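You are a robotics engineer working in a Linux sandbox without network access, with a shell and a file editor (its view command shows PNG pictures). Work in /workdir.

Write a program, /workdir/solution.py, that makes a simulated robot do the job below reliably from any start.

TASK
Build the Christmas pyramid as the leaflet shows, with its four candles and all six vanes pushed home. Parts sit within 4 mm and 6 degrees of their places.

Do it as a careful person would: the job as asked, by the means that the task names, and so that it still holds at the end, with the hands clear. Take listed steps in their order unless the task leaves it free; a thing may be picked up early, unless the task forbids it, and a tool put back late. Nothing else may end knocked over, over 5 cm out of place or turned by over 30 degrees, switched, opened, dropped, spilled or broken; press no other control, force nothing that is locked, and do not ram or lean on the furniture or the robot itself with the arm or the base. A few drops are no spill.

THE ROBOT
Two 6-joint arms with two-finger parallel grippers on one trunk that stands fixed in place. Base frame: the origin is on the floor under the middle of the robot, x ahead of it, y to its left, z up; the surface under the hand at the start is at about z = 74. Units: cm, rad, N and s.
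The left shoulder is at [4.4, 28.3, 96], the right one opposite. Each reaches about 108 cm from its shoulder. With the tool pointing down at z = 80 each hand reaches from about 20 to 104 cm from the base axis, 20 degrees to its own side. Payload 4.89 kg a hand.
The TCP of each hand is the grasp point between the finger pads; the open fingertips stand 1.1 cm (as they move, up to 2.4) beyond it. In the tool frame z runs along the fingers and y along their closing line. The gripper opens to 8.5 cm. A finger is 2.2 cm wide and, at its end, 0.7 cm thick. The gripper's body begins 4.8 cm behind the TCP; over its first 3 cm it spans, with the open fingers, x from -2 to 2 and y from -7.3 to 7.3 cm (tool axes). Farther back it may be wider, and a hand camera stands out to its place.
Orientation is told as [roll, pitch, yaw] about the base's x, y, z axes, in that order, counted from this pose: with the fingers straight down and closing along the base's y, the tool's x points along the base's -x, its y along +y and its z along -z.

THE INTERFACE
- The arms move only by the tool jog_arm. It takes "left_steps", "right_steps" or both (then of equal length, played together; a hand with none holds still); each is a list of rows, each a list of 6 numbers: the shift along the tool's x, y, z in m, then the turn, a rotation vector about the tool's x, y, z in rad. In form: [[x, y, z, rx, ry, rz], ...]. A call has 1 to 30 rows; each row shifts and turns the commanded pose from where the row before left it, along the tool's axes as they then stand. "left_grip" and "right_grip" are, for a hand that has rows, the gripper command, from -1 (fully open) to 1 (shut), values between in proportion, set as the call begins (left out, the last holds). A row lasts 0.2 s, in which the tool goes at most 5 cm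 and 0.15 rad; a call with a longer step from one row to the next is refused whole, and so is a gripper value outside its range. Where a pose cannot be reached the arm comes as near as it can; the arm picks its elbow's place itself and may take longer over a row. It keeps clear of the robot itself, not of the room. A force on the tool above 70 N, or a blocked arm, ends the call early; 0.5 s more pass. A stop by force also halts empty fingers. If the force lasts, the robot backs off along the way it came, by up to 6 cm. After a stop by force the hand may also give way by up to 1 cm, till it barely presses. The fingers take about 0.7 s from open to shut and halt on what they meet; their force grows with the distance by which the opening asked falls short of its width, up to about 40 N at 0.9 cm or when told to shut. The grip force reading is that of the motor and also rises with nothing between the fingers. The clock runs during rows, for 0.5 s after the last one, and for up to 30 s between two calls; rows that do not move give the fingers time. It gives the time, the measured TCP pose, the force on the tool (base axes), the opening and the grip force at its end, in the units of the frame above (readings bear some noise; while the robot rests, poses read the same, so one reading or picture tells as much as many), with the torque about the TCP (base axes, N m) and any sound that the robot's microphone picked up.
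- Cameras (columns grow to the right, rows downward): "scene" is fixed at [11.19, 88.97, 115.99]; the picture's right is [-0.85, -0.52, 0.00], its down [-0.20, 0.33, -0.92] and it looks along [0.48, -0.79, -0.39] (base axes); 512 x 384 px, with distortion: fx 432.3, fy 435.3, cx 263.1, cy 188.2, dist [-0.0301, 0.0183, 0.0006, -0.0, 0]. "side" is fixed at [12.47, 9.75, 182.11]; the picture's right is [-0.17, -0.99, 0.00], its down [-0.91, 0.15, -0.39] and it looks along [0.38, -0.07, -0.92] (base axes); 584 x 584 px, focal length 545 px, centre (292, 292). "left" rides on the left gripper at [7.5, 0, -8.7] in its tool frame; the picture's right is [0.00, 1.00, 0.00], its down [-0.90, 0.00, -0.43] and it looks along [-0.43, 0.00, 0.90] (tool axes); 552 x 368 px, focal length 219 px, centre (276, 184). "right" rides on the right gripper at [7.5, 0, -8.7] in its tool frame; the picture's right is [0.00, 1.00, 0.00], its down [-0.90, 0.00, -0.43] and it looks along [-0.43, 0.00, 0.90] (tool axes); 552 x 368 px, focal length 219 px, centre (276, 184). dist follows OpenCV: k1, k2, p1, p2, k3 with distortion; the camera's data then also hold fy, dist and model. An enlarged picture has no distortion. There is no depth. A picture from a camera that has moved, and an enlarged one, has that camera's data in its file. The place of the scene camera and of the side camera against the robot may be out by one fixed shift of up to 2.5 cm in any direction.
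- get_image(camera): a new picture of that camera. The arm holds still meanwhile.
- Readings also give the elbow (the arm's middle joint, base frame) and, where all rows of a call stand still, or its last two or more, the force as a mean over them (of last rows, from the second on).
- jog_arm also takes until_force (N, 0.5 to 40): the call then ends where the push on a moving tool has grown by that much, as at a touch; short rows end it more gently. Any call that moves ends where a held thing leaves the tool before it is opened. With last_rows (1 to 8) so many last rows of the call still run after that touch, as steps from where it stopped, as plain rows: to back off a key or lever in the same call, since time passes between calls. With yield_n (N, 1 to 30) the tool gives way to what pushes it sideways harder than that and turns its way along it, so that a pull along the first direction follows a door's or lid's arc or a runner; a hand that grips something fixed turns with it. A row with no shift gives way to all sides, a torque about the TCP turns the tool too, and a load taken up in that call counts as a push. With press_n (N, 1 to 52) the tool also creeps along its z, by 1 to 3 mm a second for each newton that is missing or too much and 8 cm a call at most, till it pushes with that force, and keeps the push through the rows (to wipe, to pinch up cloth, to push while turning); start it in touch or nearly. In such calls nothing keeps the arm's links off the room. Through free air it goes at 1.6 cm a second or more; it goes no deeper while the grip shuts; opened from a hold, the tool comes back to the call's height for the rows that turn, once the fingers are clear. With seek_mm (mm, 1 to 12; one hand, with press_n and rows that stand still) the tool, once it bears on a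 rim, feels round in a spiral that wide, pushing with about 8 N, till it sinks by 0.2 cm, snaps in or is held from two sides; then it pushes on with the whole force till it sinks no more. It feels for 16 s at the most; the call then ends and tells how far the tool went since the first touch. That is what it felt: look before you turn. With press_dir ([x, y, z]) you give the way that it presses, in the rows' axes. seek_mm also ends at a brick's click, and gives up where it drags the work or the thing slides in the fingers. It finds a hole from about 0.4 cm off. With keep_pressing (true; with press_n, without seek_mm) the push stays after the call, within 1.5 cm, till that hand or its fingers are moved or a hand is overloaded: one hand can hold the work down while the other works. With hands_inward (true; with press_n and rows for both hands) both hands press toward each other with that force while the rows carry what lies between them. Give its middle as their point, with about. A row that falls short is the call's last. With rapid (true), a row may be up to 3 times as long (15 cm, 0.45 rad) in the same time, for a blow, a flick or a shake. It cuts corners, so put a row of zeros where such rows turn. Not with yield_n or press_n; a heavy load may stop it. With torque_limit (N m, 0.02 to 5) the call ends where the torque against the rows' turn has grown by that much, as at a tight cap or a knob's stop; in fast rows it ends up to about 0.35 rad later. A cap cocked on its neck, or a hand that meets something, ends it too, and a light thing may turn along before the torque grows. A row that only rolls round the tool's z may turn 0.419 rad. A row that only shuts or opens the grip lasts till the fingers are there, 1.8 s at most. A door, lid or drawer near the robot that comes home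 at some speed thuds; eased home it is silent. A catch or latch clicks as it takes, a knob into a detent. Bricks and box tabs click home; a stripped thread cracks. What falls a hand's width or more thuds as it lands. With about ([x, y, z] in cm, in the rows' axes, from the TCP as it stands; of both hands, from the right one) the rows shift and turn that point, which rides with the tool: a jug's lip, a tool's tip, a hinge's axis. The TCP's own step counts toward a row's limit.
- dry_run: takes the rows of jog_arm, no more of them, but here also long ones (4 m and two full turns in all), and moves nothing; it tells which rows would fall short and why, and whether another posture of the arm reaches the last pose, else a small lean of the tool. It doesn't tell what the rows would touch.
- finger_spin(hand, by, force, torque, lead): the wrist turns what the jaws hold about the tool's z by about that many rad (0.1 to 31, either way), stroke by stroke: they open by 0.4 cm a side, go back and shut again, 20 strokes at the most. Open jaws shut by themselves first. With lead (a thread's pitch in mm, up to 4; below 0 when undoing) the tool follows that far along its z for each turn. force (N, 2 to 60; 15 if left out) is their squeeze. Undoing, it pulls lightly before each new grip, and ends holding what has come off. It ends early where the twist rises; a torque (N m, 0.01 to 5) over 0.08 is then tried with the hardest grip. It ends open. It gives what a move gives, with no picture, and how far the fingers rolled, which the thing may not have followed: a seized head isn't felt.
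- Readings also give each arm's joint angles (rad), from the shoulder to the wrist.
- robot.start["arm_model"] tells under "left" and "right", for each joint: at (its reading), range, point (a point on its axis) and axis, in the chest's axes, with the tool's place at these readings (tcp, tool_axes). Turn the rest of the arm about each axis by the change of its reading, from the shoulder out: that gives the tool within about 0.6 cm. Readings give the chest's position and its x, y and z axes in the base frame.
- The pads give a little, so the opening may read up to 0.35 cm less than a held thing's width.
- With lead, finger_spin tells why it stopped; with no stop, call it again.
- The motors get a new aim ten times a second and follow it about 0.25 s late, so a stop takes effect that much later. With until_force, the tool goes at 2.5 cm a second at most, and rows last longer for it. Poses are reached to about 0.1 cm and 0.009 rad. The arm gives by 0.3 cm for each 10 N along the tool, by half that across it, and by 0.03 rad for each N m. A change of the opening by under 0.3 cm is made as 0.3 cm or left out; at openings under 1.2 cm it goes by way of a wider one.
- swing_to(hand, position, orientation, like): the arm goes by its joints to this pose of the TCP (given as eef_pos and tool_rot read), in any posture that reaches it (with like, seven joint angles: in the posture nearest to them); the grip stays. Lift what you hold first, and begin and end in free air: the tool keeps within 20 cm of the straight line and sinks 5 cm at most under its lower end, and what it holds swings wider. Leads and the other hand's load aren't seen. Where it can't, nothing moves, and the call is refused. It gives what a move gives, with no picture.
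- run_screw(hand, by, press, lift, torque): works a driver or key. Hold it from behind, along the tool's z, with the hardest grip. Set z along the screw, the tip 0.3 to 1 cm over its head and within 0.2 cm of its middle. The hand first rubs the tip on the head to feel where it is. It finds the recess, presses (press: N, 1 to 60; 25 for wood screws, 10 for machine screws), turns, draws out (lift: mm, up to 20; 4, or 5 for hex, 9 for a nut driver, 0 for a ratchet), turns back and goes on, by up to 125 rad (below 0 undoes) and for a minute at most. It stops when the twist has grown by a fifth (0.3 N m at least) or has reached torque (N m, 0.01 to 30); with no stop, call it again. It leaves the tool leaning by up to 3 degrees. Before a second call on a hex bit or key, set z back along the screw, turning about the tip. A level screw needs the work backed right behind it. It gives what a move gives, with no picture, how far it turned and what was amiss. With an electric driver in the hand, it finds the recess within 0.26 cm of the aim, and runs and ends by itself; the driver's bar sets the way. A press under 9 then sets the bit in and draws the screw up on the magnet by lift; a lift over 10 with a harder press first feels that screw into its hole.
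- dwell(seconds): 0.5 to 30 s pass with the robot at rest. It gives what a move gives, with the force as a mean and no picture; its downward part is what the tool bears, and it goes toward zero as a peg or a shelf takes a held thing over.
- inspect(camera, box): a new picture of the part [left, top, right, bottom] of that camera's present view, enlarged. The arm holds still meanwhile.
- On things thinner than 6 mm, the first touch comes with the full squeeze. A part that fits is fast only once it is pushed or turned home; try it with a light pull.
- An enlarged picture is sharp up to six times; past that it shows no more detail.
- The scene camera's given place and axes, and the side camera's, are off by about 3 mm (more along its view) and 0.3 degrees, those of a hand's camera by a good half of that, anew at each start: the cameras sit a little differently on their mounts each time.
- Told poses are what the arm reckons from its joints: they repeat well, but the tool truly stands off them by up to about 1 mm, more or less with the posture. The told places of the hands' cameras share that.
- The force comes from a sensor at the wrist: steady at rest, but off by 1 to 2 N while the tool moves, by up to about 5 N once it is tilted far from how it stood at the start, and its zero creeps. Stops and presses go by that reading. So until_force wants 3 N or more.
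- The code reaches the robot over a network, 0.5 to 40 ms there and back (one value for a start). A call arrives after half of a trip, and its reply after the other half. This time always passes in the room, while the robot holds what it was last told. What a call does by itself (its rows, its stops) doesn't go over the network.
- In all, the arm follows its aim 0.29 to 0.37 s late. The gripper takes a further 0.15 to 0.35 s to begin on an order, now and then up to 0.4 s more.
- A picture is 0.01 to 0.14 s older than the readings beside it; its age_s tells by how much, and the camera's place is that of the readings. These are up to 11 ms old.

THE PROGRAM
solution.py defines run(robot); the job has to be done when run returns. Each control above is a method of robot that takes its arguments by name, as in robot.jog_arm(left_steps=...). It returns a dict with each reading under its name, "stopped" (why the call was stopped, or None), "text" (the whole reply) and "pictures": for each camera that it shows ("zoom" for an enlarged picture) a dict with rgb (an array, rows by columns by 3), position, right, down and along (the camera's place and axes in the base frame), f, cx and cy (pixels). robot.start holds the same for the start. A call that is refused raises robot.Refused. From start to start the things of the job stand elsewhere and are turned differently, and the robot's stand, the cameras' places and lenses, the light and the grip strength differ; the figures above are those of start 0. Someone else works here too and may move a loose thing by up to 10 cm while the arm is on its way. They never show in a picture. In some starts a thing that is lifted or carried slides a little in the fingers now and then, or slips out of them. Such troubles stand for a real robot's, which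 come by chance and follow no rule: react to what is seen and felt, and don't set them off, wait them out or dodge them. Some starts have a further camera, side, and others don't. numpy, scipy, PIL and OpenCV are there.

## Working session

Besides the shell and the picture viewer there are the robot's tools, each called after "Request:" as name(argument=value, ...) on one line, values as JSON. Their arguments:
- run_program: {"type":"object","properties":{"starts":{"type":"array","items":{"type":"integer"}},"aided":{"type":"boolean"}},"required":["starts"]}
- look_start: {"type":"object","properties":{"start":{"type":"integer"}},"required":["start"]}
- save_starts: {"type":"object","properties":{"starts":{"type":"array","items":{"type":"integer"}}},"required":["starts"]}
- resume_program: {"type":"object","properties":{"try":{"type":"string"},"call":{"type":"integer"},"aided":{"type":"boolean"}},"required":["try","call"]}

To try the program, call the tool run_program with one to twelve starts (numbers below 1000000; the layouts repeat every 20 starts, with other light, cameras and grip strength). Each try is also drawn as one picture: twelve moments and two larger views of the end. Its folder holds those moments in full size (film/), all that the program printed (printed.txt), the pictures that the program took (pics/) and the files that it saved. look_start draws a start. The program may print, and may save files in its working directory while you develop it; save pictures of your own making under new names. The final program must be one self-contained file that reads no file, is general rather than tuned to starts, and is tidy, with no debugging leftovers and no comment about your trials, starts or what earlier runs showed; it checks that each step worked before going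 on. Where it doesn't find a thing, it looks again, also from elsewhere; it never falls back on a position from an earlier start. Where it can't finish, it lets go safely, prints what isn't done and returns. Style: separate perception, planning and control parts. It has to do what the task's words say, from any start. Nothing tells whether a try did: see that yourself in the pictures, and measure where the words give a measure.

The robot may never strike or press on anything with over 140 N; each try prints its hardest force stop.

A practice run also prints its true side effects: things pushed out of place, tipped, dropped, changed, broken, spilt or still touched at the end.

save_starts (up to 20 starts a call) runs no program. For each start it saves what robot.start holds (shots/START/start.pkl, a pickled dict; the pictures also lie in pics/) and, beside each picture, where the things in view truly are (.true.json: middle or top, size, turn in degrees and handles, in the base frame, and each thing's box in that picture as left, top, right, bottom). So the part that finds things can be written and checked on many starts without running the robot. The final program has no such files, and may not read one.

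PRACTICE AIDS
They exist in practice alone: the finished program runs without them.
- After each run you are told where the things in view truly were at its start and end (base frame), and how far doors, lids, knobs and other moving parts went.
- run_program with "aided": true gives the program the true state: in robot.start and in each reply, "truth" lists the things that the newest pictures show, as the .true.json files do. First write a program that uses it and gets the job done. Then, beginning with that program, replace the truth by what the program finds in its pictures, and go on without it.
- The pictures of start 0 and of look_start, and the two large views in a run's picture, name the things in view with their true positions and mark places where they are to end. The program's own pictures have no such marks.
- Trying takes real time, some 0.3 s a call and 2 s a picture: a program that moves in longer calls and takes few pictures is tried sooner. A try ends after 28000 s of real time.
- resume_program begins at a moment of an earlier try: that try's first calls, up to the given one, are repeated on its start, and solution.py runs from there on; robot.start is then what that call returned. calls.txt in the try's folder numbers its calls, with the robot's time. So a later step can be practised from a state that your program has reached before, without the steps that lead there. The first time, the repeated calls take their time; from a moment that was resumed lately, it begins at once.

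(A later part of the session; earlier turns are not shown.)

```bash
cd /workdir; cat src/f_plan.py src/g_control.py
```

```text
# ======================================================================================
# Planning
# ======================================================================================

DOWNWARD = np.diag([-1.0, 1.0, -1.0])     # the tool's axes when its angles read zero


class Arm:
    """Inverse kinematics of one arm, elbow up; a right arm is worked out as its mirror image."""

    def __init__(self, model, chest):
        self.mirror = np.array([1, np.sign(model["point"][0][1]), 1])
        points = (np.array(model["point"]) + chest) * self.mirror
        across = unit(np.array(model["axis"][1]) * self.mirror) * self.mirror[1]
        self.foot = points[0]
        self.sideways = (points - self.foot) @ across
        flat = points - np.outer(self.sideways, across)
        self.upper, self.fore = np.linalg.norm(flat[3] - flat[1]), np.linalg.norm(flat[4] - flat[3])
        tcp, along = (np.array(model["tcp"]) + chest) * self.mirror, np.array(model["tool_axes"][2]) * self.mirror
        self.hand = (tcp - points[5]) @ along
        self.wrist = np.linalg.norm(tcp - self.hand * along - points[5])
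        self.limits = np.delete(np.array(model["range"]), 2, axis=0)

    def _wrist(self, place, z):
        """In the mirrored room: the wrist's centre, the arm's plane and the wrist's middle axis."""
        centre = (place - self.hand * z) * self.mirror
        away = centre - self.foot
        swing = heading(away) - np.arcsin(np.clip(self.sideways[5] / np.hypot(*away[:2]), -1, 1))
        across = level(swing + np.pi / 2)
        return centre, swing, across, np.cross(z * self.mirror, across)

    def roll(self, T):
        """The last joint's angle."""
        axis, x = self._wrist(T[:3, 3], T[:3, 2])[3], T[:3, 0] * self.mirror
        return np.arctan2(np.cross(axis, x) @ (T[:3, 2] * self.mirror), -axis @ x)

    def rolled(self, T, angle):
        """The pose turned about its z axis till the last joint has that angle."""
        return T @ spin(Z, (self.roll(T) - angle) * self.mirror[1])

    def solve(self, T):
        """How far the joints keep from their limits, and balls (x, y, z, r) that hold the arm; None if out of reach."""
        centre, swing, across, axis = self._wrist(T[:3, 3], T[:3, 2])
        if np.hypot(*(centre - self.foot)[:2]) < abs(self.sideways[5]) + 3 or np.linalg.norm(axis) < 0.4:
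            return None
        out, knuckle = level(swing), centre - self.wrist * unit(axis)
        ahead, up = (knuckle - self.foot) @ out, knuckle[2] - self.foot[2]
        cosine = (ahead ** 2 + up ** 2 - self.upper ** 2 - self.fore ** 2) / (2 * self.upper * self.fore)
        if abs(cosine) > 0.985:
            return None
        elbow = np.arccos(cosine)
        lean = np.arctan2(ahead, up) - np.arctan2(self.fore * np.sin(elbow), self.upper + self.fore * cosine)
        bend = lean + elbow + wrap(np.pi / 2 - np.arctan2(axis @ out, axis[2]))
        joints = np.array([-swing, lean, elbow, bend, np.pi / 2, self.roll(T)])
        margin = np.minimum(joints - self.limits[:, 0], self.limits[:, 1] - joints).min()
        if margin < 0.04:
            return None
        top = self.foot + self.upper * (np.sin(lean) * out + np.cos(lean) * Z)
        corners = np.array([self.foot + self.sideways[1] * across, top + self.sideways[1] * across,
                            top + self.sideways[4] * across, knuckle + (self.sideways[4] - self.sideways[5]) * across,
                            knuckle, centre])
        balls = [(*(a + share * (b - a)), radius)
                 for a, b, radius, count in zip(corners, corners[1:], (6.0, 6.5, 5.0, 5.5, 5.5), (7, 2, 8, 2, 2))
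                 for share in np.arange(1, count + 1) / count]
        return margin, np.array([(*corners[0], 7.0), *balls]) * (*self.mirror, 1)


TRUNK = np.array([(0, y, 96, 9.0) for y in range(-36, 37, 6)] + [(0, 0, z, 9.0) for z in (66, 74, 82, 90)])
ROOMY = 4.0     # clearances are not told apart beyond this


class Space:
    """The room as one hand, with what it holds, has to keep clear of it."""

    def __init__(self, room, hand, ignore=(), other_pose=None, berth=1.5):
        self.hand, self.other, self.berth = hand, room.other(hand), berth
        self.other_pose = self.other.pose if other_pose is None else other_pose
        riding = [thing for thing in room.things if hand.link in thing.chain()]
        standing = [thing for thing in room.things if thing not in riding and thing not in ignore]
        body = gripper_kind(self.other.opening).shape
        grown = [carry(self.other_pose, body.points + gap * body.normals) for gap in (0, berth)]
        self.points = np.vstack(grown + [thing.points for thing in standing])
        self.points = self.points[self.points[:, 2] > TABLE_TOP + 0.3]
        self.tree = cKDTree(self.points)
        self.balls = np.vstack([TRUNK, *(self.other.arm.solve(self.other_pose) or ())[1:]])
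        self.load = np.vstack([np.zeros((0, 3))] + [carry(inverse(hand.pose), thing.points) for thing in riding])
        self.load = self.load[thinned(self.load, 0.7)]

    def gripper_clearance(self, T, width):
        corners = np.array([corner for low, high in gripper_boxes(width) for corner in itertools.product(*zip(low, high))])
        lowest = np.min(corners[:, ::2] @ T[2, :3:2] - np.abs(corners[:, 1] * T[2, 1]))
        near = self.points[self.tree.query_ball_point(carry(T, (2, 0, -9)), 18)]
        return min(gap_to_hand(near, T, width).min(initial=ROOMY), T[2, 3] + lowest - TABLE_TOP)

    def arm_clearance(self, T):
        """Negative where the pose is out of reach."""
        solved = self.hand.arm.solve(T)
        if solved is None:
            return -ROOMY
        moving, bodies = solved[1][4:], np.vstack([self.balls, solved[1][:9]])
        gaps = [self.tree.query(moving[:, :3], distance_upper_bound=12)[0] - moving[:, 3],
                moving[:, 2] - moving[:, 3] - TABLE_TOP,
                cdist(moving[:, :3], self.balls[:, :3]) - moving[:, 3:] - self.balls[:, 3],
                gap_to_hand(bodies[:, :3], T, OPEN) - bodies[:, 3]]
        return min(gap.min() for gap in gaps)

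    def load_clearance(self, T):
        points = carry(T, self.load)
        gaps = [self.tree.query(points, distance_upper_bound=ROOMY + 0.5)[0] - 0.5, points[:, 2] - TABLE_TOP,
                gap_to_hand(points, self.other_pose, self.other.opening) - self.berth,
                cdist(points, self.balls[:, :3]) - self.balls[:, 3] - 1.5]
        return min(gap.min(initial=ROOMY) for gap in gaps)

    def clearance(self, T, width, laden=True):
        """The least gap round the hand; the arm counts as 1.5 cm bigger."""
        arm = self.arm_clearance(T) - 1.5
        if arm < 0:
            return arm
        return min(arm, self.gripper_clearance(T, width), self.load_clearance(T) if laden else ROOMY)


def box_distances(points, boxes):
    """The distance of each point of the tool frame from each of the hand's boxes, negative inside."""
    points = np.column_stack([points[:, 0], np.abs(points[:, 1]), points[:, 2]])[:, None]
    beyond = np.maximum(boxes[:, 0] - points, points - boxes[:, 1])
    return np.linalg.norm(np.maximum(beyond, 0), axis=2) + np.minimum(beyond.max(axis=2), 0)


def gap_to_hand(points, T, width):
    return box_distances(carry(inverse(T), points), gripper_boxes(width)).min(axis=1)


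def stretch(arm, A, B, step):
    """Poses from A to B, easing in and out, with the last joint turning evenly between its limits."""
    start, end = arm.roll(A), arm.roll(B)
    tilt = turn_vector(shortest_turn(A[:3, 2], B[:3, 2]))
    distance, angle = apart(A, B)
    direct = angle < 0.5 and abs(end - start) < 2.5

    def at(share):
        if direct:
            return between(A, B, share)
        T = pose(A[:3, 3] + share * (B[:3, 3] - A[:3, 3]), turn(share * tilt) @ A[:3, :3])
        return arm.rolled(T, start + share * (end - start))

    fine = np.linspace(0, 1, 2 if direct else 13)
    gaps = np.array([apart(a, b) for a, b in itertools.pairwise(map(at, fine))])
    effort = np.r_[0, np.cumsum(np.maximum(gaps[:, 0] / step, gaps[:, 1] / min(0.125, 0.035 * step)) + 1e-6)]
    count = int(np.ceil(effort[-1] + (1 if effort[-1] > 1 else 0)))
    pace = np.minimum(1, np.minimum(np.arange(1, count + 1), np.arange(count, 0, -1)) / 2)
    return [at(share) for share in np.interp(np.cumsum(pace) / pace.sum() * effort[-1], effort, fine)]


def waypoints(hand, end):
    """Poses by which a hand may leave a pose, or come to it."""
    outward = unit((hand.home[:3, 3] - end[:3, 3]) * (1, 1, 0))
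    backed = [end, end @ pose((0, 0, -9)), shifted(end, 9 * outward), shifted(end, 12 * hand.arm.mirror[1] * Y)]
    found = backed[1:] + [shifted(T, rise * Z) for T in backed for rise in (8, 18)]
    found += [shifted(end, rise * Z) for rise in (4, 13, 26, 36)]
    upright = pose(end[:3, 3] * (1, 1, 0) + hand.home[2, 3] * Z, DOWNWARD)
    return found + [hand.arm.rolled(T, hand.arm.roll(end)) for T in (upright, hand.home)]


def route(space, goal, width, step):
    """A free path of the hand to a pose; None if there is none.

    The path has to gain room as it gets away from its ends. It is the shortest one through
    the ends' waypoints, whose legs are only checked once they are wanted.
    """
    hand = space.hand
    ends = [(T[:3, 3], space.clearance(T, width)) for T in (hand.pose, goal)]
    if ends[1][1] < 0:
        return None

    def roomy(T, margin):
        needs = [margin]
        for place, gap in ends:
            away = np.linalg.norm(T[:3, 3] - place)
            needs.append(min(0.6 * max(gap, 0.1), gap - 0.2 + 0.2 * away) + 0.04 * margin * max(0, away - 4))
        return space.clearance(T, width) >= min(needs)

    for margin in (2.4, 1.0):
        nodes = [hand.pose, goal] + [T for end in (hand.pose, goal) for T in waypoints(hand, end) if roomy(T, margin)]
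        places, rolls = np.array([T[:3, 3] for T in nodes]), np.array([hand.arm.roll(T) for T in nodes])
        costs = np.hypot(np.linalg.norm(places[:, None] - places, axis=2), 20 * (rolls[:, None] - rolls)) + 6
        free = set()
        while len(free) < 60:
            before = dijkstra(costs, indices=0, return_predecessors=True)[1]
            chain = [1]
            while before[chain[0]] >= 0:
                chain.insert(0, before[chain[0]])
            if len(chain) == 1:
                break
            for i, j in itertools.pairwise(chain):
                if (i, j) not in free:
                    poses = stretch(hand.arm, nodes[i], nodes[j], 1.8)
                    if not all(roomy(T, margin) for first in (4, 0, 2, 6, 1, 3, 5, 7) for T in poses[first::8]):
                        costs[i, j] = costs[j, i] = np.inf
                        break
                    free.add((i, j))
            else:
                return [T for i, j in itertools.pairwise(chain) for T in stretch(hand.arm, nodes[i], nodes[j], step)]
    return None


def vantage(room, hand, spots, avoid=(), distance=26.0, elevations=(65, 48, 32), other_pose=None):
    """Poses of the hand, best first, from which its camera sees the spots from a new side."""
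    space, other = Space(room, hand, other_pose=other_pose), room.other(hand)
    target = spots.mean(axis=0)
    blockers = room.things + [Thing(gripper_kind(other.opening), other.pose if other_pose is None else other_pose)]
    poses = [hand.pose]
    for elevation, azimuth in itertools.product(deg(elevations), np.arange(0, 2 * np.pi, deg(20))):
        along = np.cos(elevation) * level(azimuth) - np.sin(elevation) * Z
        camera = frame_from(target - distance * along, along, np.cross(along, level(azimuth + np.pi / 2)))
        poses.append(camera @ inverse(hand.mount.offset))
    ranked = []
    for T in poses:
        camera = T @ hand.mount.offset
        eye, local = camera[:3, 3], carry(inverse(camera), target)
        if angle_between(local, Z) > deg(14) or local[2] > 1.3 * distance or space.clearance(T, OPEN) < 2.0:
            continue
        hidden = np.any([thing.hides(eye, spots) for thing in blockers], axis=0)
        fresh = min([np.linalg.norm(np.cross(unit(target - eye), unit(target - seen))) for seen in avoid], default=1)
        travel = apart(hand.pose, T)[0] / 200 + abs(hand.arm.roll(T) - hand.arm.roll(hand.pose)) / 25
        ranked.append((hidden.mean() + 1.5 * max(0, 0.85 - fresh) + travel + 0.1 * (T is not poses[0]), T))
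    return [T for _, T in sorted(ranked, key=lambda item: item[0])]


class Grasp:
    """A way to hold a part: the tool's pose in the part's frame."""

    def __init__(self, kind, tool, width, cost=0.0):
        self.tool, self.width, self.cost = tool, width, cost
        self.opening = width + 1.8
        self.points = carry(inverse(tool), kind.shape.points)
        within = self.points[(np.abs(self.points[:, 0]) < 2) & (np.abs(self.points[:, 1]) < 3)]
        self.standoff = fingertip(self.opening) - within[:, 2].min(initial=2.0) + 1.5

    def fits(self):
        """Whether the part keeps clear of the hand but for the pads."""
        gaps = box_distances(self.points, gripper_boxes(self.width)).min(axis=0)
        return gaps[:4].min() > -0.06 and gaps[4:].min() > 0.3


@functools.lru_cache(maxsize=None)
def grasps(kind):
    """The ways to hold a kind of part, best first, its symmetry aside."""
    leans, depths = (0, 15, -15, 30, -30, 45, -45, 60, -60), (0.6, 1.5, 2.0, 2.4)
    spots = {   # where, how wide, how the tool may lean and how far the TCP may stay back
        TURNTABLE: [((0, 0, 14.6), 0.6, leans, depths), ((0, 0, 9.2), 1.56, (60, -60, 75, -75), (1.5,))],
        PILLAR: [((0, 0, 8.6), 2.06, leans, depths)],
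        CANDLE: [((0, 0, 5.5), 1.37, leans, depths)],
        BEAM: [((0, 0, 0), 2.8, leans[:5], (2.0, 2.4))],
        HUB: [((0, 0, 4.3), 1.49, leans, (1.6, 2.0, 2.4))],
        VANE: [((1.35, 0, 0), 1.2, (0,), (2.0, 2.4))]}[kind]
    found = [Grasp(kind, pose(place, DOWNWARD) @ spin(Z, side) @ spin(Y, deg(lean)) @ pose((0, 0, -depth)), width,
                   0.3 * rank + deg(abs(lean)) + 0.1 * depth + (0.6 if kind is VANE and not side else 0))
             for rank, (place, width, leans, depths) in enumerate(spots) for lean in leans for depth in depths
             for side in ((0, np.pi) if kind is VANE else (0,))]
    return sorted((grasp for grasp in found if grasp.fits()), key=lambda grasp: grasp.cost)


def likenesses(kind):
    """The moves that leave a part alike to the fingers and to its seat."""
    return turns(Z, 24) if kind.round or kind is HUB else kind.twins


def best_pose(space, frames, grasp, width, approach):
    """Of the part's frames, the one at which the hand has most room and ease, after its cost."""
    hand, best = space.hand, (np.inf, None)
    for frame in frames:
        T = frame @ grasp.tool
        lean = angle_between(T[:3, 2], -Z)
        solved = lean < deg(66) and hand.arm.solve(T)
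        if not solved:
            continue
        cost = lean ** 2 + 0.05 * abs(hand.arm.roll(T)) + 2 * max(0, 0.3 - solved[0])
        if cost >= best[0]:
            continue
        gap = min(space.clearance(T @ pose((0, 0, -share * grasp.standoff)), width, laden=False) for share in (0, 0.5, 1))
        if gap > 0.06:
            gap = min(gap, *(space.clearance(shifted(T, share * approach), width, laden=False) for share in (0.5, 1)))
        cost += 0.5 * max(0, 1 - gap / 1.5) + max(0, 1 - gap / 0.3)
        if gap > 0.06 and cost < best[0]:
            best = (cost, frame)
    return best


HOVER = 1.3     # the gap between a part and its seat while they are measured


def best_end(space, seat, grasp):
    """The best of the ways round in which a held part can sit in its seat, after its cost."""
    frames = [seat.pose @ twin for twin in likenesses(seat.kind)]
    return best_pose(space, frames, grasp, grasp.width + 1.2, (seat.depth + HOVER) * seat.outward)


def way_out(part, seat):
    """The move that frees a part from a hole that it may stand in."""
    axis = part.pose[:3, :3] @ seat.way
    axis *= np.sign(axis[2])
    racked = axis[2] > np.sin(deg(8)) and part.pose[2, 3] > TABLE_TOP + 2 if part.kind is VANE else axis[2] > 0.98
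    return (axis if racked else Z) * max(2.8, seat.depth + 0.8)


def choose(room, parts, seat):
    """The hand, the part, the grasp and the part's frame by which the seat is filled most easily."""
    best, ends = (np.inf,), {}
    pairs = [(np.linalg.norm(part.middle - hand.home[:3, 3]) / 40, hand, part) for hand in room.hands for part in parts]
    for distance, hand, part in sorted(pairs, key=lambda pair: pair[0]):
        space = Space(room, hand, [part], room.other(hand).home)
        start = frame_from(part.pose[:3, 3], part.pose[:3, 2], np.cross(Z, part.pose[:3, 2] + 1e-3 * X))
        frames = [(start if part.kind.round or part.kind is HUB else part.pose) @ twin for twin in likenesses(part.kind)]
        for grasp in grasps(part.kind):
            if distance + grasp.cost >= best[0]:
                break
            cost, frame = best_pose(space, frames, grasp, grasp.opening, way_out(part, seat))
            if distance + grasp.cost + cost < best[0]:
                if (hand, grasp) not in ends:
                    ends[hand, grasp] = best_end(space, seat, grasp)[0]
                cost += distance + grasp.cost + ends[hand, grasp]
                if cost < best[0]:
                    best = (cost, hand, part, grasp, frame)
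    return best[1:]


def resting_poses(room, hand, area):
    """Poses of a hand at which what it holds touches a free spot of the table, as upright as can be."""
    part, space = room.held(hand), Space(room, hand, other_pose=room.other(hand).home)
    spots = [np.array([x, y, TABLE_TOP]) for x in range(26, 80, 4) for y in range(-48, 60, 4)]
    spots = [spot for spot in spots if area.find_simplex(spot[:2]) >= 0]
    room_at = np.minimum(space.tree.query(spots)[0] - part.kind.radius, 7)
    spots = [spots[k] for k in np.argsort(np.linalg.norm(spots - hand.pose[:3, 3], axis=1) / 15 - room_at)[:12]]
    up = max((part.pose[:3, :3] @ twin[:3, :3] @ part.kind.rests[0] for twin in part.kind.twins), key=lambda v: v[2])
    for share, spot, twin in itertools.product((1, 0.8, 0.6, 0), spots, turns(Z, 8)):
        T = twin @ pose(R=turn(share * turn_vector(shortest_turn(up, Z))) @ hand.pose[:3, :3])
        points = carry(T @ part.offset, part.kind.shape.points)
        T = shifted(T, spot - (*points[:, :2].mean(axis=0), points[:, 2].min()))
        if (angle_between(T[:3, 2], -Z) < deg(62) and space.clearance(T, part.grasp.opening, laden=False) > 0.1
                and space.clearance(shifted(T, 3 * Z), hand.opening) > 1.5):
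            yield T


# ======================================================================================
# Control: the arms, the grippers and the cameras
# ======================================================================================

class Trouble(Exception):
    """A step did not work out."""


class Hand:
    def __init__(self, side, start):
        self.side, self.link = side, Link(np.eye(4))
        self.arm = Arm(start["arm_model"][side], np.array(start["chest position"]))
        self.home = pose((42, 33 * self.arm.mirror[1], 113), DOWNWARD)
        self.read(start)
        self.aim = self.pose    # the commanded pose; the joints follow it in small steps
        picture = start["pictures"][side]
        camera = frame_from(picture["position"], picture["along"], picture["down"])
        self.mount = Link(inverse(self.pose) @ camera)
        self.lens = View(picture, self.pose, self.mount, [])

    def read(self, reply):
        R = Rotation.from_euler("xyz", reply[f"{self.side}_tool_rot"]).as_matrix() @ DOWNWARD
        self.link.offset = pose(reply[f"{self.side}_eef_pos"], R)
        self.width = reply[f"{self.side}_gripper_width"]
        self.force = np.array(reply[f"{self.side}_ft_force"])

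    @property
    def pose(self):
        return self.link.offset

    @property
    def opening(self):
        return round(min(max(self.width, 0.0), OPEN), 1)


EMPTY_STEP, LADEN_STEP = 4.6, 3.2     # cm in a row of 0.2 s
LONGEST_SLIDE = 16.0


class Room:
    """The robot, and what is known of the things before it."""

    def __init__(self, robot):
        self.robot, self.things = robot, []
        self.hands = [Hand(side, robot.start) for side in ("left", "right")]

    def other(self, hand):
        return self.hands[hand is self.hands[0]]

    def held(self, hand):
        return next((thing for thing in self.things if thing.parent is hand.link), None)

    def call(self, control, **arguments):
        reply = getattr(self.robot, control)(**arguments)
        if "left_eef_pos" in reply:
            for hand in self.hands:
                hand.read(reply)
        return reply

    def play(self, paths, widths=None, **options):
        """Runs each hand through its poses; gives the reason if the robot stopped early."""
        length = max(map(len, paths.values()))
        rows = {}
        for hand, path in paths.items():
            poses = [hand.aim, *path]
            steps = [inverse(a) @ b for a, b in itertools.pairwise(poses + poses[-1:] * (length - len(path)))]
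            rows[hand] = [np.r_[step[:3, 3] / 100, turn_vector(step[:3, :3])].round(7).tolist() for step in steps]
        options.update({f"{hand.side}_grip": float(np.clip(1 - 2 * width / OPEN, -1, 1))
                        for hand, width in (widths or {}).items()})
        for first in range(0, length, 30):
            steps = {f"{hand.side}_steps": rows[hand][first:first + 30] for hand in paths}
            stopped = self.call("jog_arm", **steps, **options)["stopped"]
            if stopped:
                break
        for hand, path in paths.items():
            astray = stopped or apart(path[-1], hand.pose)[0] > 1.0
            hand.aim = hand.pose if astray else between(path[-1], hand.pose, 0.2)
        return stopped

    def grip(self, hand, width):
        self.play({hand: [hand.aim]}, {hand: width})

    def check_hold(self, hand):
        part = self.held(hand)
        if part and hand.width < max(0.3, part.grasp.width - 0.8):
            self.things.remove(part)
            raise Trouble(f"the {part.kind.name} slipped out of the fingers")

    def slide(self, hand, goal, step=1.0, **options):
        """Moves a hand a short way straight to a pose and rests it there; gives the reason if it stopped early."""
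        if apart(hand.pose, goal)[0] > LONGEST_SLIDE:
            raise Trouble(f"the {hand.side} hand is not where it should be")
        stopped = self.play({hand: stretch(hand.arm, hand.aim, goal, step) + [goal] * 3}, **options)
        self.check_hold(hand)
        return stopped

    def try_travel(self, hand, goal, width=None, **options):
        """Takes a hand to a pose through free air; tells whether there is a way."""
        if apart(hand.pose, goal)[0] < 0.2 and apart(hand.pose, goal)[1] < 0.02 and not width:
            return True
        step = 0.5 if options else LADEN_STEP if self.held(hand) else EMPTY_STEP
        path = route(Space(self, hand), goal, max(hand.opening, width or 0), step)
        if path is None:
            return False
        stopped = self.play({hand: path + [goal]}, width and {hand: width}, **options)
        self.check_hold(hand)
        if stopped or apart(hand.pose, goal)[0] > 1.0:
            raise Trouble(f"the {hand.side} hand was held up on its way")
        return True

    def travel(self, hand, goals, width=None, **options):
        """Takes a hand to the first of some poses that it can get to, sending the other one home if need be."""
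        other = self.other(hand)
        for goal in goals:
            if self.try_travel(hand, goal, width, **options):
                return goal
            if (apart(other.pose, other.home)[0] > 2 and self.try_travel(other, other.home)
                    and self.try_travel(hand, goal, width, **options)):
                return goal
        raise Trouble(f"the {hand.side} hand finds no free way")

    def picture(self, hand, box):
        picture = self.call("inspect", camera=hand.side, box=[int(edge) for edge in box])["pictures"]["zoom"]
        return View(picture, hand.pose, hand.mount, [Thing(gripper_kind(h.opening), h.pose) for h in self.hands])

    def look(self, hand, points, margin=1.0):
        """A picture by a hand's camera, enlarged to those points and a margin round them."""
        lens = hand.lens
        lens.tool.offset = hand.pose
        pixels = np.clip(lens.project(points), 0, lens.size)
        low, high = pixels.min(axis=0), pixels.max(axis=0)
        share = np.clip(np.max((high - low + 2 * margin * lens.scale(points.mean(axis=0))) / lens.size), 1 / 6, 1)
        size = np.ceil(share * lens.size[1] / 2) * np.array([3, 2])
        corner = np.clip(np.rint((low + high - size) / 2), 0, lens.size - size)
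        return self.picture(hand, [*corner, *(corner + size)])
```

```bash
cd /workdir; cat src/h_job.py; cat dev/tail.py dev/full.py dev/v4.py dev/t.py; cat mk.sh build.sh
```

```text
# ======================================================================================
# Control: keeping track of the things
# ======================================================================================

STOCK = [(BASE, 1), (CANDLE_RACK, 1), (VANE_RACK, 1), (LEAFLET, 1), (TURNTABLE, 1), (VANE, 6), (BEAM, 1),
         (CANDLE, 4), (PILLAR, 2), (HUB, 1)]
LOOKOUTS = [    # rounds of places for the left hand, mirrored for the right one: x, y, z, pitch and yaw
    [(38, 42, 113, 3, 0), (48, 18, 113, -20, 0)],
    [(62, 44, 111, -10, 10), (30, 17, 113, 10, 0)],
    [(32, 50, 111, 0, -35), (64, 17, 112, -10, 15)]]


class Workshop(Room):
    """The room with the pyramid in it, and the ways to find out how things stand."""

    def __init__(self, robot):
        super().__init__(robot)
        self.base = Thing(BASE, np.eye(4))
        self.seats = leaflet(self.base)
        self.area = None    # the part of the table over which things have been seen

    def loose(self, kind):
        return [thing for thing in self.things if thing.kind is kind and thing.parent is None]

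    def pyramid(self):
        return [thing for thing in self.things if self.base in thing.chain()]

    def missing(self):
        return [kind for kind, count in STOCK if sum(thing.kind is kind for thing in self.things) < count]

    def calibrate(self):
        """Finds how each camera sits on its hand, from the finger pads at three openings."""
        views, pads = {hand: [] for hand in self.hands}, {hand: [] for hand in self.hands}
        for width in (1.5, 5.0, OPEN):
            self.play({hand: [hand.aim] for hand in self.hands}, {hand: width for hand in self.hands})
            for hand in self.hands:
                view = self.picture(hand, (156, 180, 396, 340))
                view.hands = []
                views[hand].append(view)
                pads[hand].append(Thing(pads_kind(hand.width), np.eye(4), view.tool))
        for hand in self.hands:
            slack = Slack(hand.mount, 0.17, 0.002)
            scan(views[hand], pads[hand], slack, [], tries=1500)
            fit(views[hand], pads[hand], [slack], [])

    def look_round(self, lookouts):
        views = []
        for (x, y, z, pitch, yaw), hand in itertools.product(lookouts, self.hands):
            side = hand.arm.mirror[1]
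            goal = pose((x, y * side, z), turn(Z * deg(yaw) * side) @ turn(Y * deg(pitch)) @ DOWNWARD)
            if self.try_travel(hand, goal, None if self.held(hand) else OPEN):
                views += [self.picture(hand, (left, 0, left + 369, 246)) for left in (0, 183)]
        return views

    def get_ready(self):
        """Raises the hands over everything, and gets to know the cameras and the table."""
        self.play({hand: stretch(hand.arm, hand.aim, shifted(hand.aim, Z * (hand.home - hand.aim)[2, 3]), EMPTY_STEP)
                   for hand in self.hands})
        views = self.look_round(LOOKOUTS[0])
        self.calibrate()
        for hand in self.hands:
            hand.mount.table_tone = table_tone([view for view in views if view.mount is hand.mount])
        self.take_stock(views)
        spots = [thing.middle[:2] + 4 * way[:2] for thing in self.things for way in circle(6)]
        self.area = Delaunay([hand.home[:2, 3] for hand in self.hands] + spots)

    def take_stock(self, views=None):
        """Brings what is known of the things up to date, looking from more places while any is missing."""
        views = views or self.look_round(LOOKOUTS[0])
        self.recognise(views)
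        for lookouts in LOOKOUTS[1:]:
            if self.missing():
                views += self.look_round(lookouts)
                self.recognise(views)

    def recognise(self, views):
        earlier = [thing for thing in self.things if thing.parent is None]
        self.things = [self.held(hand) for hand in self.hands if self.held(hand)]
        for kind, count in STOCK:
            wanted = count - sum(thing.kind is kind for thing in self.things)
            hints = [thing.pose for thing in earlier if thing.kind is kind]
            found = search(views, kind, wanted, self.things, hints) if wanted else []
            if kind is not BASE:
                self.things += found
            elif found:
                self.recognise_pyramid(views, found[0].pose)

    def recognise_pyramid(self, views, T):
        """Takes the base to be at that pose, and keeps the parts that the views still show on it."""
        self.base.place(min((T @ twin for twin in BASE.twins), key=lambda T: apart(T, self.base.pose)[1]))
        set_flat(self.base)
        filled = [seat for seat in self.seats if seat.part]
        self.things += [self.base] + [seat.part for seat in filled]
        for seat in filled:
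            seat.reset()
            if seat.kind is HUB:
                self.find_rotor(views, seat)
            borne = best_fit(views, seat.part, self.things, [Slack(seat.part, 0.15, 0.04)])
            shown = sum(map(len, outlines(views, [seat.part], self.things)))
            seat.take(seat.part)
            if borne < 0.25 and shown > 60:
                self.things.remove(seat.part)
                seat.part = None

    def find_rotor(self, views, hub):
        """Finds how far the hub has turned with its vanes."""
        vanes = [seat.part for seat in self.seats if seat.parent is hub and seat.part]
        start, best = hub.offset, (0.0, hub.offset)
        for twin in turns(Z, 60) if vanes else []:
            hub.offset = start @ twin
            borne = sum(support(views, vane, vanes) for vane in vanes)
            if borne > 1.05 * best[0]:
                best = (borne, hub.offset)
        hub.offset = best[1]

    def spots(self, seat, part):
        """A few points on the part and on its seat, round about where the two meet."""
        reach = {TURNTABLE: 9.5, BEAM: 9.0, HUB: 4.5}.get(seat.kind, 3.2)
        end = carry(part.pose, -TANG * X if seat.kind is VANE else np.zeros(3))
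        hosts = np.vstack([thing.points for thing in [host.part for host in seat.hosts] or [self.base]])
        near = [points[np.linalg.norm(points - centre, axis=1) < reach]
                for points, centre in ((part.points, end), (hosts, seat.mouth))]
        return np.vstack([points[thinned(points, 0.4 * reach)] for points in near])

    def two_views(self, hand, spots):
        """Pictures of some spots by a hand's own camera and, from another side, by the other hand's."""
        helper, eye = self.other(hand), (hand.pose @ hand.mount.offset)[:3, 3]
        if not any(self.try_travel(helper, T, None if T is helper.pose else OPEN)
                   for T in vantage(self, helper, spots, [eye])[:8]):
            raise Trouble("the other hand finds no place to look from")
        return [self.look(hand, spots), self.look(helper, spots)]

    def measure(self, hand, seat, part):
        """Measures a part against its seat; tells whether the pictures show the part."""
        views = self.two_views(hand, self.spots(seat, part))
        set_flat(self.base)
        for host in seat.hosts:
            host.reset()
        seat_borne, part_borne = measure_seat(views, seat, self.base, self.things, part)
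        if seat_borne < BORNE_OUT:
            raise Trouble(f"the seat of the {seat.kind.name} is not where it was")
        return part_borne > BORNE_OUT


# ======================================================================================
# Control: the job
# ======================================================================================

SETBACKS = 12
TOUCH = 4.0     # the push that ends a careful move


class Builder(Workshop):
    def pick(self, seat):
        """Takes up a part for the seat; gives the hand that holds it."""
        choice = choose(self, self.loose(seat.kind), seat)
        if not choice:
            raise Trouble(f"there is no {seat.kind.name} that a hand can take to its place")
        hand, part, grasp, frame = choice
        part.place(frame)
        over = frame @ grasp.tool @ pose((0, 0, -grasp.standoff))
        self.travel(hand, [over @ pose(aside) for aside in ((0, 7, -5), (0, -7, -5), (-6, 0, -4), (0, 0, -4))],
                    grasp.opening)
        views = [self.look(hand, part.points, 2.5)]
        if locate(views, part, self.things) > BORNE_OUT:
            self.travel(hand, [self.grasp_pose(part, frame, grasp) @ pose((0, 0, -grasp.standoff))])
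            views.append(self.look(hand, part.points, 1.5))
        if locate(views, part, self.things) < BORNE_OUT or support(views[-1:], part, self.things) < BORNE_OUT:
            raise Trouble(f"the {part.kind.name} is not where it was")
        goal = self.grasp_pose(part, frame, grasp)
        over = goal @ pose((0, 0, -grasp.standoff))
        self.slide(hand, over @ pose((0, 0, 0.5)))
        met = self.slide(hand, goal, 0.5, until_force=2 * TOUCH)
        if not met:
            self.grip(hand, 0)
        if met or abs(hand.width - grasp.width + 0.05) > 0.3:
            self.grip(hand, max(hand.width, grasp.opening))
            self.slide(hand, over)
            raise Trouble(f"the fingers missed the {part.kind.name}")
        lift = way_out(part, seat)
        part.parent, part.offset, part.grasp = hand.link, inverse(grasp.tool), grasp
        self.slide(hand, shifted(hand.pose, lift), 0.6)
        return hand

    @staticmethod
    def grasp_pose(part, frame, grasp):
        """The tool's pose for a grasp that was planned with the part at another frame."""
        if part.kind.round or part.kind is HUB:
            part.place(frame_from(part.pose[:3, 3], part.pose[:3, 2], frame[:3, 1]))
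        return part.pose @ grasp.tool

    def offer(self, hand, seat):
        """Brings the held part before its seat and measures the two; gives the way round that it is to sit."""
        part = self.held(hand)
        twin = self.way_round(hand, seat)
        lift = 5 * Z + 2 * seat.outward
        self.travel(hand, [shifted(T, share * lift) for share in (1, 0.4) for T in self.hovers(hand, seat, twin)])
        view = self.look(hand, np.vstack([part.points, self.base.points]))
        in_hand = best_fit([view], part, self.things, [grip_slack(part, scale) for scale in (1, 3, 7)])
        set_flat(self.base)
        if locate([view], self.base, self.things) < BORNE_OUT:
            raise Trouble("the base is not where it was")
        if in_hand < BORNE_OUT:
            raise Trouble(f"the {part.kind.name} doesn't sit well in the fingers")
        twin = self.way_round(hand, seat)
        for _ in range(3):
            self.travel(hand, self.hovers(hand, seat, twin), until_force=2 * TOUCH)
            if not self.measure(hand, seat, part):
                break
            gaps = np.array([apart(T, hand.pose) for T in self.hovers(hand, seat, twin)])
            if np.any(np.all(gaps < (0.8, deg(5)), axis=1)):
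                return twin
        raise Trouble(f"the {part.kind.name} can't be lined up with its seat")

    def way_round(self, hand, seat):
        part = self.held(hand)
        part.grasp = Grasp(part.kind, inverse(part.offset), part.grasp.width)
        frame = best_end(Space(self, hand, other_pose=self.other(hand).home), seat, part.grasp)[1]
        if frame is None:
            self.lay_down(hand)
            raise Trouble(f"the {part.kind.name} needs another grip")
        return inverse(seat.pose) @ frame

    def tool_at(self, hand, seat, twin, out):
        """The hand's pose with its part that far out of the seat; the beam's hole first follows the shaft."""
        offset = out * seat.outward
        if seat.kind is BEAM:
            top = carry(seat.hosts[0].pose, SHAFT_TOP * Z) - seat.pose[:3, 3]
            offset += np.clip(out - LOWER_PEG - 0.7, 0, 1) * (top - (top @ seat.outward) * seat.outward)
        return shifted(seat.pose @ twin @ inverse(self.held(hand).offset), offset)

    def hovers(self, hand, seat, twin):
        T = self.tool_at(hand, seat, twin, seat.depth + HOVER)
        across = unit(T[:3, 1] * (1, 1, 0))
        return [shifted(T, side * seat.aside * across) for side in ((1, -1) if seat.aside else (1,))]

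    def insert(self, hand, seat, twin, nudge):
        """Feeds the held part into its seat till it bears on the bottom; if it catches, draws it out again."""
        def feed(out, step):
            goal = self.tool_at(hand, seat, twin, out)
            return self.slide(hand, goal @ pose(nudge * np.clip(out - seat.depth + 1.6, 0, 1)), step, until_force=TOUCH)

        def push():
            return (hand.force - unloaded) @ seat.outward

        stations = [seat.depth - 0.45, seat.depth - 0.9, 0.45]
        if seat.kind is BEAM:
            stations[2:2] = [LOWER_PEG + 1.7, LOWER_PEG + 0.5, LOWER_PEG - 0.6]
        caught = feed(seat.depth + HOVER, 0.5) or feed(seat.depth + 0.4, 0.4)
        unloaded = hand.force
        for out in stations:
            caught = caught or feed(out, 0.2) or push() > (1.2 if seat.kind is VANE else 3.0)
        out = 0.2
        while not caught and out > -0.75 and push() < seat.press:
            out -= 0.13
            self.slide(hand, self.tool_at(hand, seat, twin, out), 0.25)
        if caught:
            self.slide(hand, self.tool_at(hand, seat, twin, seat.depth + HOVER), 0.5)
        return not caught

    def let_go(self, hand):
        part = self.held(hand)
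        part.hang_on(None)
        self.grip(hand, part.grasp.width + 1.2)
        self.slide(hand, hand.pose @ pose((0, 0, -part.grasp.standoff)), 1.0)
        return part

    def lay_down(self, hand):
        """Sets what a hand holds on a free spot of the table."""
        over = [shifted(T, 3 * Z) for T in itertools.islice(resting_poses(self, hand, self.area), 6)]
        self.slide(hand, shifted(self.travel(hand, over), -3.6 * Z), 0.25, until_force=TOUCH)
        self.let_go(hand)

    def confirm(self, hand, seat):
        """Checks that a seated part is home; if not, it counts as a loose one again."""
        part = seat.part
        if self.measure(hand, seat, part) and is_home(seat):
            seat.take(part)
            return
        part.hang_on(None)
        seat.part = None
        raise Trouble(f"the {part.kind.name} is not home")

    def fill(self, seat):
        hand = next((hand for hand in self.hands if self.held(hand)), None)
        if hand and self.held(hand).kind is not seat.kind:
            self.lay_down(hand)
            raise Trouble(f"the {seat.kind.name} has to go in first")
        hand = hand or self.pick(seat)
        for nudge in NUDGES[seat.kind is VANE]:
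            if self.insert(hand, seat, self.offer(hand, seat), np.array(nudge)):
                seat.take(self.let_go(hand))
                if seat.kind is HUB:
                    turn_to_slots(self.two_views(hand, self.spots(seat, seat.part)), seat, self.things)
                return self.confirm(hand, seat)
        raise Trouble(f"the {seat.kind.name} doesn't go into its seat")

    def build(self):
        """Fills the seats in their order; after a setback it takes stock anew and goes on."""
        self.get_ready()
        setbacks, unsure = 0, False
        while setbacks <= SETBACKS and not all(seat.part for seat in self.seats):
            try:
                if unsure or self.base not in self.things:
                    self.take_stock()
                if self.base not in self.things:
                    raise Trouble("the base is nowhere to be seen")
                unsure = False
                self.fill(next(seat for seat in self.seats if not seat.part))
            except Trouble as trouble:
                print(f"Setback: {trouble}.")
                setbacks, unsure = setbacks + 1, True

    def withdraw(self):
        """Puts down what the hands still hold and takes them clear."""
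        for hand in self.hands:
            try:
                if self.held(hand):
                    self.lay_down(hand)
                self.travel(hand, [hand.home, shifted(hand.pose, 12 * Z)])
            except Trouble as trouble:
                print(f"Not done: {trouble}.")


NUDGES = {False: [(0, 0, 0), (0, 0, 0), (0.1, 0, 0), (-0.1, 0, 0), (0, 0.1, 0), (0, -0.1, 0)],
          True: [(0, 0, 0), (0, 0, 0), (0, 0, -0.1), (0, 0, 0.1), (0, 0.1, 0), (0, -0.1, 0)]}


def run(robot):
    builder = Builder(robot)
    builder.build()
    builder.withdraw()
    empty = [seat.kind.name for seat in builder.seats if not seat.part]
    print(f"Not done: still to go in: {', '.join(empty)}." if empty else "The pyramid is built.")


# ---------------------------------------------------------------- development only
import pickle, time, os
from PIL import Image
np.set_printoptions(precision=3, suppress=True, linewidth=170)
DEV = dict(calls=0, n=0, t0=time.time(), sim=0)
_call = Room.call
def _dcall(self, control, **a):
    r = _call(self, control, **a); DEV['calls'] += 1; DEV['sim'] = r.get('time', DEV['sim']); DEV['last'] = r
    if r.get('stopped') and 'as much as was asked' not in r['stopped']: log('  [stop]', r['stopped'][:200])
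    t = r.get('text', '')
    for line in t.split('\n'):
        if 'sound' in line.lower() or 'heard' in line.lower(): log('  [snd]', line[:200])
    return r
Room.call = _dcall
_play = Room.play
def _dplay(self, paths, *a, **k):
    r = _play(self, paths, *a, **k)
    for h, p in paths.items():
        if not r and apart(p[-1], h.pose)[0] > .5 and 'press_n' not in k and np.linalg.norm(h.force) < 6: log('  [short]', h.side, P(inverse(p[-1]) @ h.pose), DEV['last']['text'].replace('\n', ' | ')[:900])
    return r
Room.play = _dplay
def log(*a):
    with open('log.txt', 'a') as f: print(f"[{DEV['calls']} {DEV['sim']:.0f}s]", *a, file=f)
def eul(T): return np.degrees(Rotation.from_matrix(T[:3, :3]).as_euler('xyz'))
def P(T): return f'{T[:3,3]} {eul(T).round(1)}'
def overlay(v, things, occ):
    im = v.rgb.copy()
    for t in things:
        o = Outline(v, t, occ, 4)
        if len(o):
            for (x, y), oo in zip(o.in_picture()[1], o.outer): cv2.circle(im, (int(round(x)), int(round(y))), 0, (0, 255, 0) if oo else (0, 255, 255), -1)
    return im
def snap(tag, views, things, occ):
    DEV['n'] += 1
    ims = [overlay(v, things, occ) for v in views]
    if len(ims) > 2: ims = [np.vstack(ims[k:k + 2]) if len(ims[k:k + 2]) == 2 else np.vstack([ims[k], 0 * ims[k]]) for k in range(0, len(ims), 2)]
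    Image.fromarray(np.hstack(ims)).save(f"o{DEV['calls']:04d}_{tag}.jpg", quality=90)
KINDS = {k.name: k for k in (BASE, TURNTABLE, PILLAR, CANDLE, BEAM, HUB, VANE, CANDLE_RACK, VANE_RACK, LEAFLET)}
class _Pk(pickle.Pickler):
    def persistent_id(s, o):
        if isinstance(o, Kind) and o.name in KINDS: return ('kind', o.name)
        if isinstance(o, type) and globals().get(o.__name__) is o and o.__module__ == Kind.__module__: return ('cls', o.__name__)
        if o is DEV.get('robot', 0): return ('robot', '')
class _Up(pickle.Unpickler):
    def persistent_load(s, p): return KINDS[p[1]] if p[0] == 'kind' else globals()[p[1]] if p[0] == 'cls' else DEV.get('robot')
def _vstate(v): return {k: x for k, x in v.__dict__.items() if k not in ('edge_distance', 'lab', 'chances')}
def _vset(v, d):
    v.__dict__.update(d); v.chances = None
    v.lab = cv2.GaussianBlur(cv2.cvtColor(v.rgb.astype(np.float32) / 255, cv2.COLOR_RGB2Lab), (0, 0), 0.8)
View.__getstate__ = _vstate; View.__setstate__ = _vset
def dump(name, o):
    with open(name, 'wb') as f: _Pk(f).dump(o)
def undump(name):
    with open(name, 'rb') as f: return _Up(f).load()
def checkpoint(b, tag):
    dump(f'ck_{tag}.pkl', (b, DEV['calls'])); log('checkpoint', tag)
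def restore(robot, path):
    DEV['robot'] = robot
    b, DEV['calls'] = undump(path)
    for h in b.hands:
        h.read(robot.start)
        if not hasattr(h,'aim'): h.aim=h.pose
    return b
def probe(b, hand, way, total, step=.15, limit=25):
    A = hand.aim; f0 = hand.force.copy(); p0 = hand.pose[:3, 3].copy(); out = []
    for k in range(int(total / step)):
        b.play({hand: [shifted(A, way * step * (k + 1))]}); hand.aim = shifted(A, way * step * (k + 1))
        f = hand.force - f0; d = hand.pose[:3, 3] - p0
        out.append(f'{d@way:.2f}:{-f@way:.1f}/{np.linalg.norm(f-(f@way)*way):.1f}')
        if np.linalg.norm(f) > limit: break
    log('probe', ' '.join(out)); return A
_try = Room.try_travel
def _dtry(self, hand, goal, *a, **k):
    r = _try(self, hand, goal, *a, **k)
    if not r: DEV['noway'] = DEV.get('noway', 0) + 1; DEV['nw'] = (hand.side, P(hand.pose), '->', P(goal))
    return r
Room.try_travel = _dtry
_route = route
def route(*a):
    t = time.process_time(); r = _route(*a); t = time.process_time() - t
    if t > 2: log('  [slow route]', round(t, 1), r and len(r))
    return r
def guarded(f):
    import traceback
    def run(robot):
        try: f(robot)
        except Exception as e:
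            print('EXC', repr(e)); log('EXC', repr(e), [(x.name, x.lineno) for x in traceback.extract_tb(e.__traceback__)][1:])
    return run
def wrap_(owner, name, after=None, before=None):
    f = getattr(owner, name) if owner else globals()[name]
    def g(*a, **k):
        c = before(*a, **k) if before else None
        r = f(*a, **k)
        if after: after(r, c, *a, **k)
        return r
    setattr(owner, name, g) if owner else globals().__setitem__(name, g)
def r2(x): return round(float(x), 2)
def D(T): return f'{T[:3,3].round(2)} {np.degrees(turn_vector(T[:3,:3])).round(1)}'
def _rec(r, c, b, views):
    log('stock', len(views), 'missing', [k.name for k in b.missing()], ' '.join(f'{t.kind.name}:{t.middle.round(1)}/{r2(support(views, t, b.things))}' for t in b.things if t.parent is None))
    snap('survey', views, b.things, b.things); dump(f"k{DEV['calls']:04d}.pkl", (views, b.things))
wrap_(Workshop, 'recognise', _rec)
def _ch(r, c, b, parts, seat):
    if r: log('CHOOSE', seat.kind.name, r[0].side, r[1].middle.round(1), 'grasp', P(r[2].tool), 'cpu', r2(time.process_time() - c))
wrap_(None, 'choose', _ch, lambda *a: time.process_time())
def _bf(r, c, views, t, things, slacks):
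    if len(slacks) > 1:
        log('  fit', t.kind.name, len(views), r2(r), D(inverse(c) @ t.offset))
        if r < .7 or len(views) > 1: snap('fit_' + t.kind.name, views, [t], things)
        if r < .7: dump(f"f{DEV['calls']:04d}.pkl", (views, things, t, c))
wrap_(None, 'best_fit', _bf, lambda views, t, *a: t.offset)
def _ms(r, c, views, seat, base, things, part):
    log('  meas', part.kind.name, 'sup', r2(r[0]), r2(r[1]), 'seat', D(inverse(c[0]) @ seat.pose), 'part', D(inverse(c[1]) @ part.offset), 'SEATED' if part.parent is seat else '')
    snap('meas_' + part.kind.name, views, [part] + ([h.part for h in seat.hosts] or [base]), things); dump(f"s{DEV['calls']:04d}.pkl", (views, things, seat, part, c))
wrap_(None, 'measure_seat', _ms, lambda views, seat, base, things, part: (seat.pose, part.offset))
def _sl(r, c, b, hand, goal, *a, **k):
    if DEV.get('ins') and b.held(hand):
        seat, tr = DEV['ins']; tr.append((((b.held(hand).pose[:3, 3] - seat.pose[:3, 3]) @ seat.outward), hand.force @ seat.outward, '!' if r else ''))
wrap_(Room, 'slide', _sl)
def _in0(b, hand, seat, *a): DEV['ins'] = (seat, [])
def _in1(r, c, b, hand, seat, twin, nudge):
    tr = DEV.pop('ins')[1]; f0 = tr[min(1, len(tr) - 1)][1]
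    log('  insert', 'OK' if r else 'CAUGHT', nudge, ' '.join(f'{o:.2f}:{f-f0:.1f}{s}' for o, f, s in tr[1:]))
wrap_(Builder, 'insert', _in1, _in0)
wrap_(Builder, 'lay_down', None, lambda *a: log('LAY DOWN'))
_fill = Builder.fill
def _dfill(b, seat):
    checkpoint(b, f"{DEV['calls']:04d}")
    try: _fill(b, seat)
    except Trouble as t:
        log('TROUBLE', t, DEV.get('nw') if 'way' in str(t) or 'place' in str(t) else ''); raise
Builder.fill = _dfill
def checkpoint(b, tag): dump(f'ck_{tag}.pkl', (b, DEV['calls']))
_run = run
@guarded
def run(robot):
    DEV['robot'] = robot
    if 'RESUME' in globals():
        b = restore(robot, RESUME); Builder.get_ready = lambda s: None; B = Builder; globals()['Builder'] = lambda r: b
        _Pk.persistent_id = (lambda f: lambda s, o: ('cls', 'Builder') if o is B else f(s, o))(_Pk.persistent_id)
    _run(robot); log('END', 'cpu', r2(time.process_time()), 'real', r2(time.time() - DEV['t0']))
def r2(x): return round(float(x), 2)
@guarded
def run(robot):
    DEV['robot'] = robot
    b = Builder(robot); b.get_ready(); hand = b.hands[1]
    rack, = b.loose(VANE_RACK)
    res = {}
    for n, part in enumerate(sorted(b.loose(VANE), key=lambda t: (np.sign((inverse(rack.pose) @ t.pose)[1, 3]), t.middle[0]))):
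        part.place(max([part.pose @ t for t in VANE.twins], key=lambda T: T[2, 2]))
        gs = {round(g.tool[2, 3], 1): g for g in grasps(VANE) if g.tool[0, 0] > 0}
        over = lambda g: part.pose @ g.tool @ pose((0, 0, -g.standoff))
        try: b.travel(hand, [over(gs[2.0]) @ pose((0, 7, -5))], 3.0)
        except Trouble: continue
        views = [b.look(hand, part.points, 2.5)]; locate(views, part, b.things)
        b.travel(hand, [over(gs[2.0])])
        for var in np.roll(list('ABCD'), n):
            g = gs[2.4 if var == 'A' else 2.0]
            v = b.look(hand, part.points, 1.5); locate(views + [v], part, b.things); locate([v], rack, b.things); views = []
            V = part.pose; rel = inverse(rack.pose) @ V
            b.slide(hand, V @ g.tool, .5, until_force=8); f0 = hand.force; b.grip(hand, 0); f1 = hand.force
            pts = carry(V, [(-4, 0, 0), (9, 0, 0), (0, 8, 0), (0, -8, 0)])
            locate([b.look(hand, pts)], rack, b.things); R0 = rack.pose
            H = hand.aim; piv = V @ pose((-1, 0, 0))
            def at(x, pitch=0, yaw=0, up=0): return piv @ spin(Y, -deg(up)) @ pose((x, 0, 0)) @ spin(Y, -deg(pitch)) @ spin(Z, deg(yaw)) @ inverse(piv) @ H
            if var in 'AB': path = [at(x) for x in (.3, .9, 1.2, 1.5)]
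            elif var == 'C': path = [at(0, up=1.3)] * 2 + [at(x, up=1.3) for x in (.3, .9, 1.2, 1.5)]
            else: path = [at(0, up=1.3)] + [at(.1 * k, 1.2 * np.sin(k * 1.3), 1.2 * np.cos(k * 1.3), 1.3) for k in range(1, 16)] + [at(1.5, up=1.3)]
            b.play({hand: path + path[-1:] * 3}); f2 = hand.force
            Rs = []
            v = b.look(hand, pts)
            best = max([(settle_on([v], t, [o for o in b.things if o is not rack and o is not part], .3), k, t) for k, t in enumerate(Thing(VANE_RACK, shifted(R0, s * V[:3, 0] * (1, 1, 0))) for s in (0, .5, 1, 1.5))])
            mv = (carry(best[2].pose, rel[:3, 3]) - carry(R0, rel[:3, 3])) @ V[:3, :3]
            log(n, var, 'pitch', r2(np.degrees(np.arcsin(V[2, 0]))), 'yaw', r2(np.degrees(wrap(heading(rel[:3, 0]) - np.pi / 2, np.pi))), 'grip F', ((f1 - f0) @ V[:3, :3]).round(1), 'pull F', ((f2 - f0) @ V[:3, :3]).round(1), 'rack followed', mv.round(2), r2(best[0]))
            if abs(mv[0]) > .4: snap(f'{n}{var}', [v], [best[2]], [best[2]])
            b.slide(hand, H, .4); b.grip(hand, 3.0); b.slide(hand, over(gs[2.0]))
    b.withdraw()
import glob,pickle,json,time,sys,os
for _f in sorted(glob.glob('/workdir/src/[a-z]_*.py')): exec(compile(open(_f).read(),_f,'exec'))
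from PIL import Image
np.set_printoptions(precision=3,suppress=True,linewidth=170)
def draw(v,things,sc=1,occ=None,sp=3):
    im=cv2.resize(v.rgb,None,fx=sc,fy=sc,interpolation=cv2.INTER_CUBIC)
    for t in things:
        o=Outline(v,t,things if occ is None else occ,sp)
        if not len(o): continue
        for (x,y),oo in zip((o.in_picture()[1]+.5)*sc-.5,o.outer): cv2.circle(im,(int(round(x)),int(round(y))),0 if sc<2 else 1,(0,255,0) if oo else (0,255,255),-1)
    return im
def mont(ims,cols,out='/workdir/tmp/a.png'):
    w=max(i.shape[1] for i in ims);h=max(i.shape[0] for i in ims)
    M=np.zeros((h*((len(ims)+cols-1)//cols),w*cols,3),np.uint8)
    for k,i in enumerate(ims): M[(k//cols)*h:(k//cols)*h+i.shape[0],(k%cols)*w:(k%cols)*w+i.shape[1]]=i
    Image.fromarray(M).save(out)
def oldviews(run,*ids):
    out=[];mounts={}
    for i in ids:
        d=pickle.load(open(glob.glob(f'/workdir/runs/{run}*/v{i:03d}_*.pkl')[0],'rb'))
        T=pose(*d['pose']); R=np.c_[d['right'],d['down'],d['along']]; u,_,vt=np.linalg.svd(R)
        m=mounts.setdefault(d['hand'],Link(inverse(T)@pose(d['position'],u@vt)))
        v=View(d,T,m,[Thing(gripper_kind(round(d['width'],1)),T)]); v.d=d; out.append(v)
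    return out
KN={'pyramid base':BASE,'pyramid turntable':TURNTABLE,'turned pillar':PILLAR,'thin candle':CANDLE,'cross beam':BEAM,'rotor hub':HUB,'rotor vane':VANE}
def truth(s):
    th={}
    for f in glob.glob(f'/workdir/shots/{s%20}/pics/*.true.json'):
        for t in json.load(open(f))['things']: th[(t['name'],tuple(t['centre']))]=t
    return [t for t in th.values() if t['name'] in KN]
def eul(T): return np.degrees(Rotation.from_matrix(T[:3,:3]).as_euler('xyz'))
exec(compile(open('/workdir/dev/tail.py').read(),'tail','exec'))
#!/bin/bash
cd /workdir; cat src/[a-z]_*.py dev/tail.py $(for e in "$@"; do echo dev/$e.py; done) > solution.py; python -c "import ast;ast.parse(open('solution.py').read())"
#!/bin/bash
cd /workdir; cat src/[a-z]_*.py > ${1:-solution.py}
```

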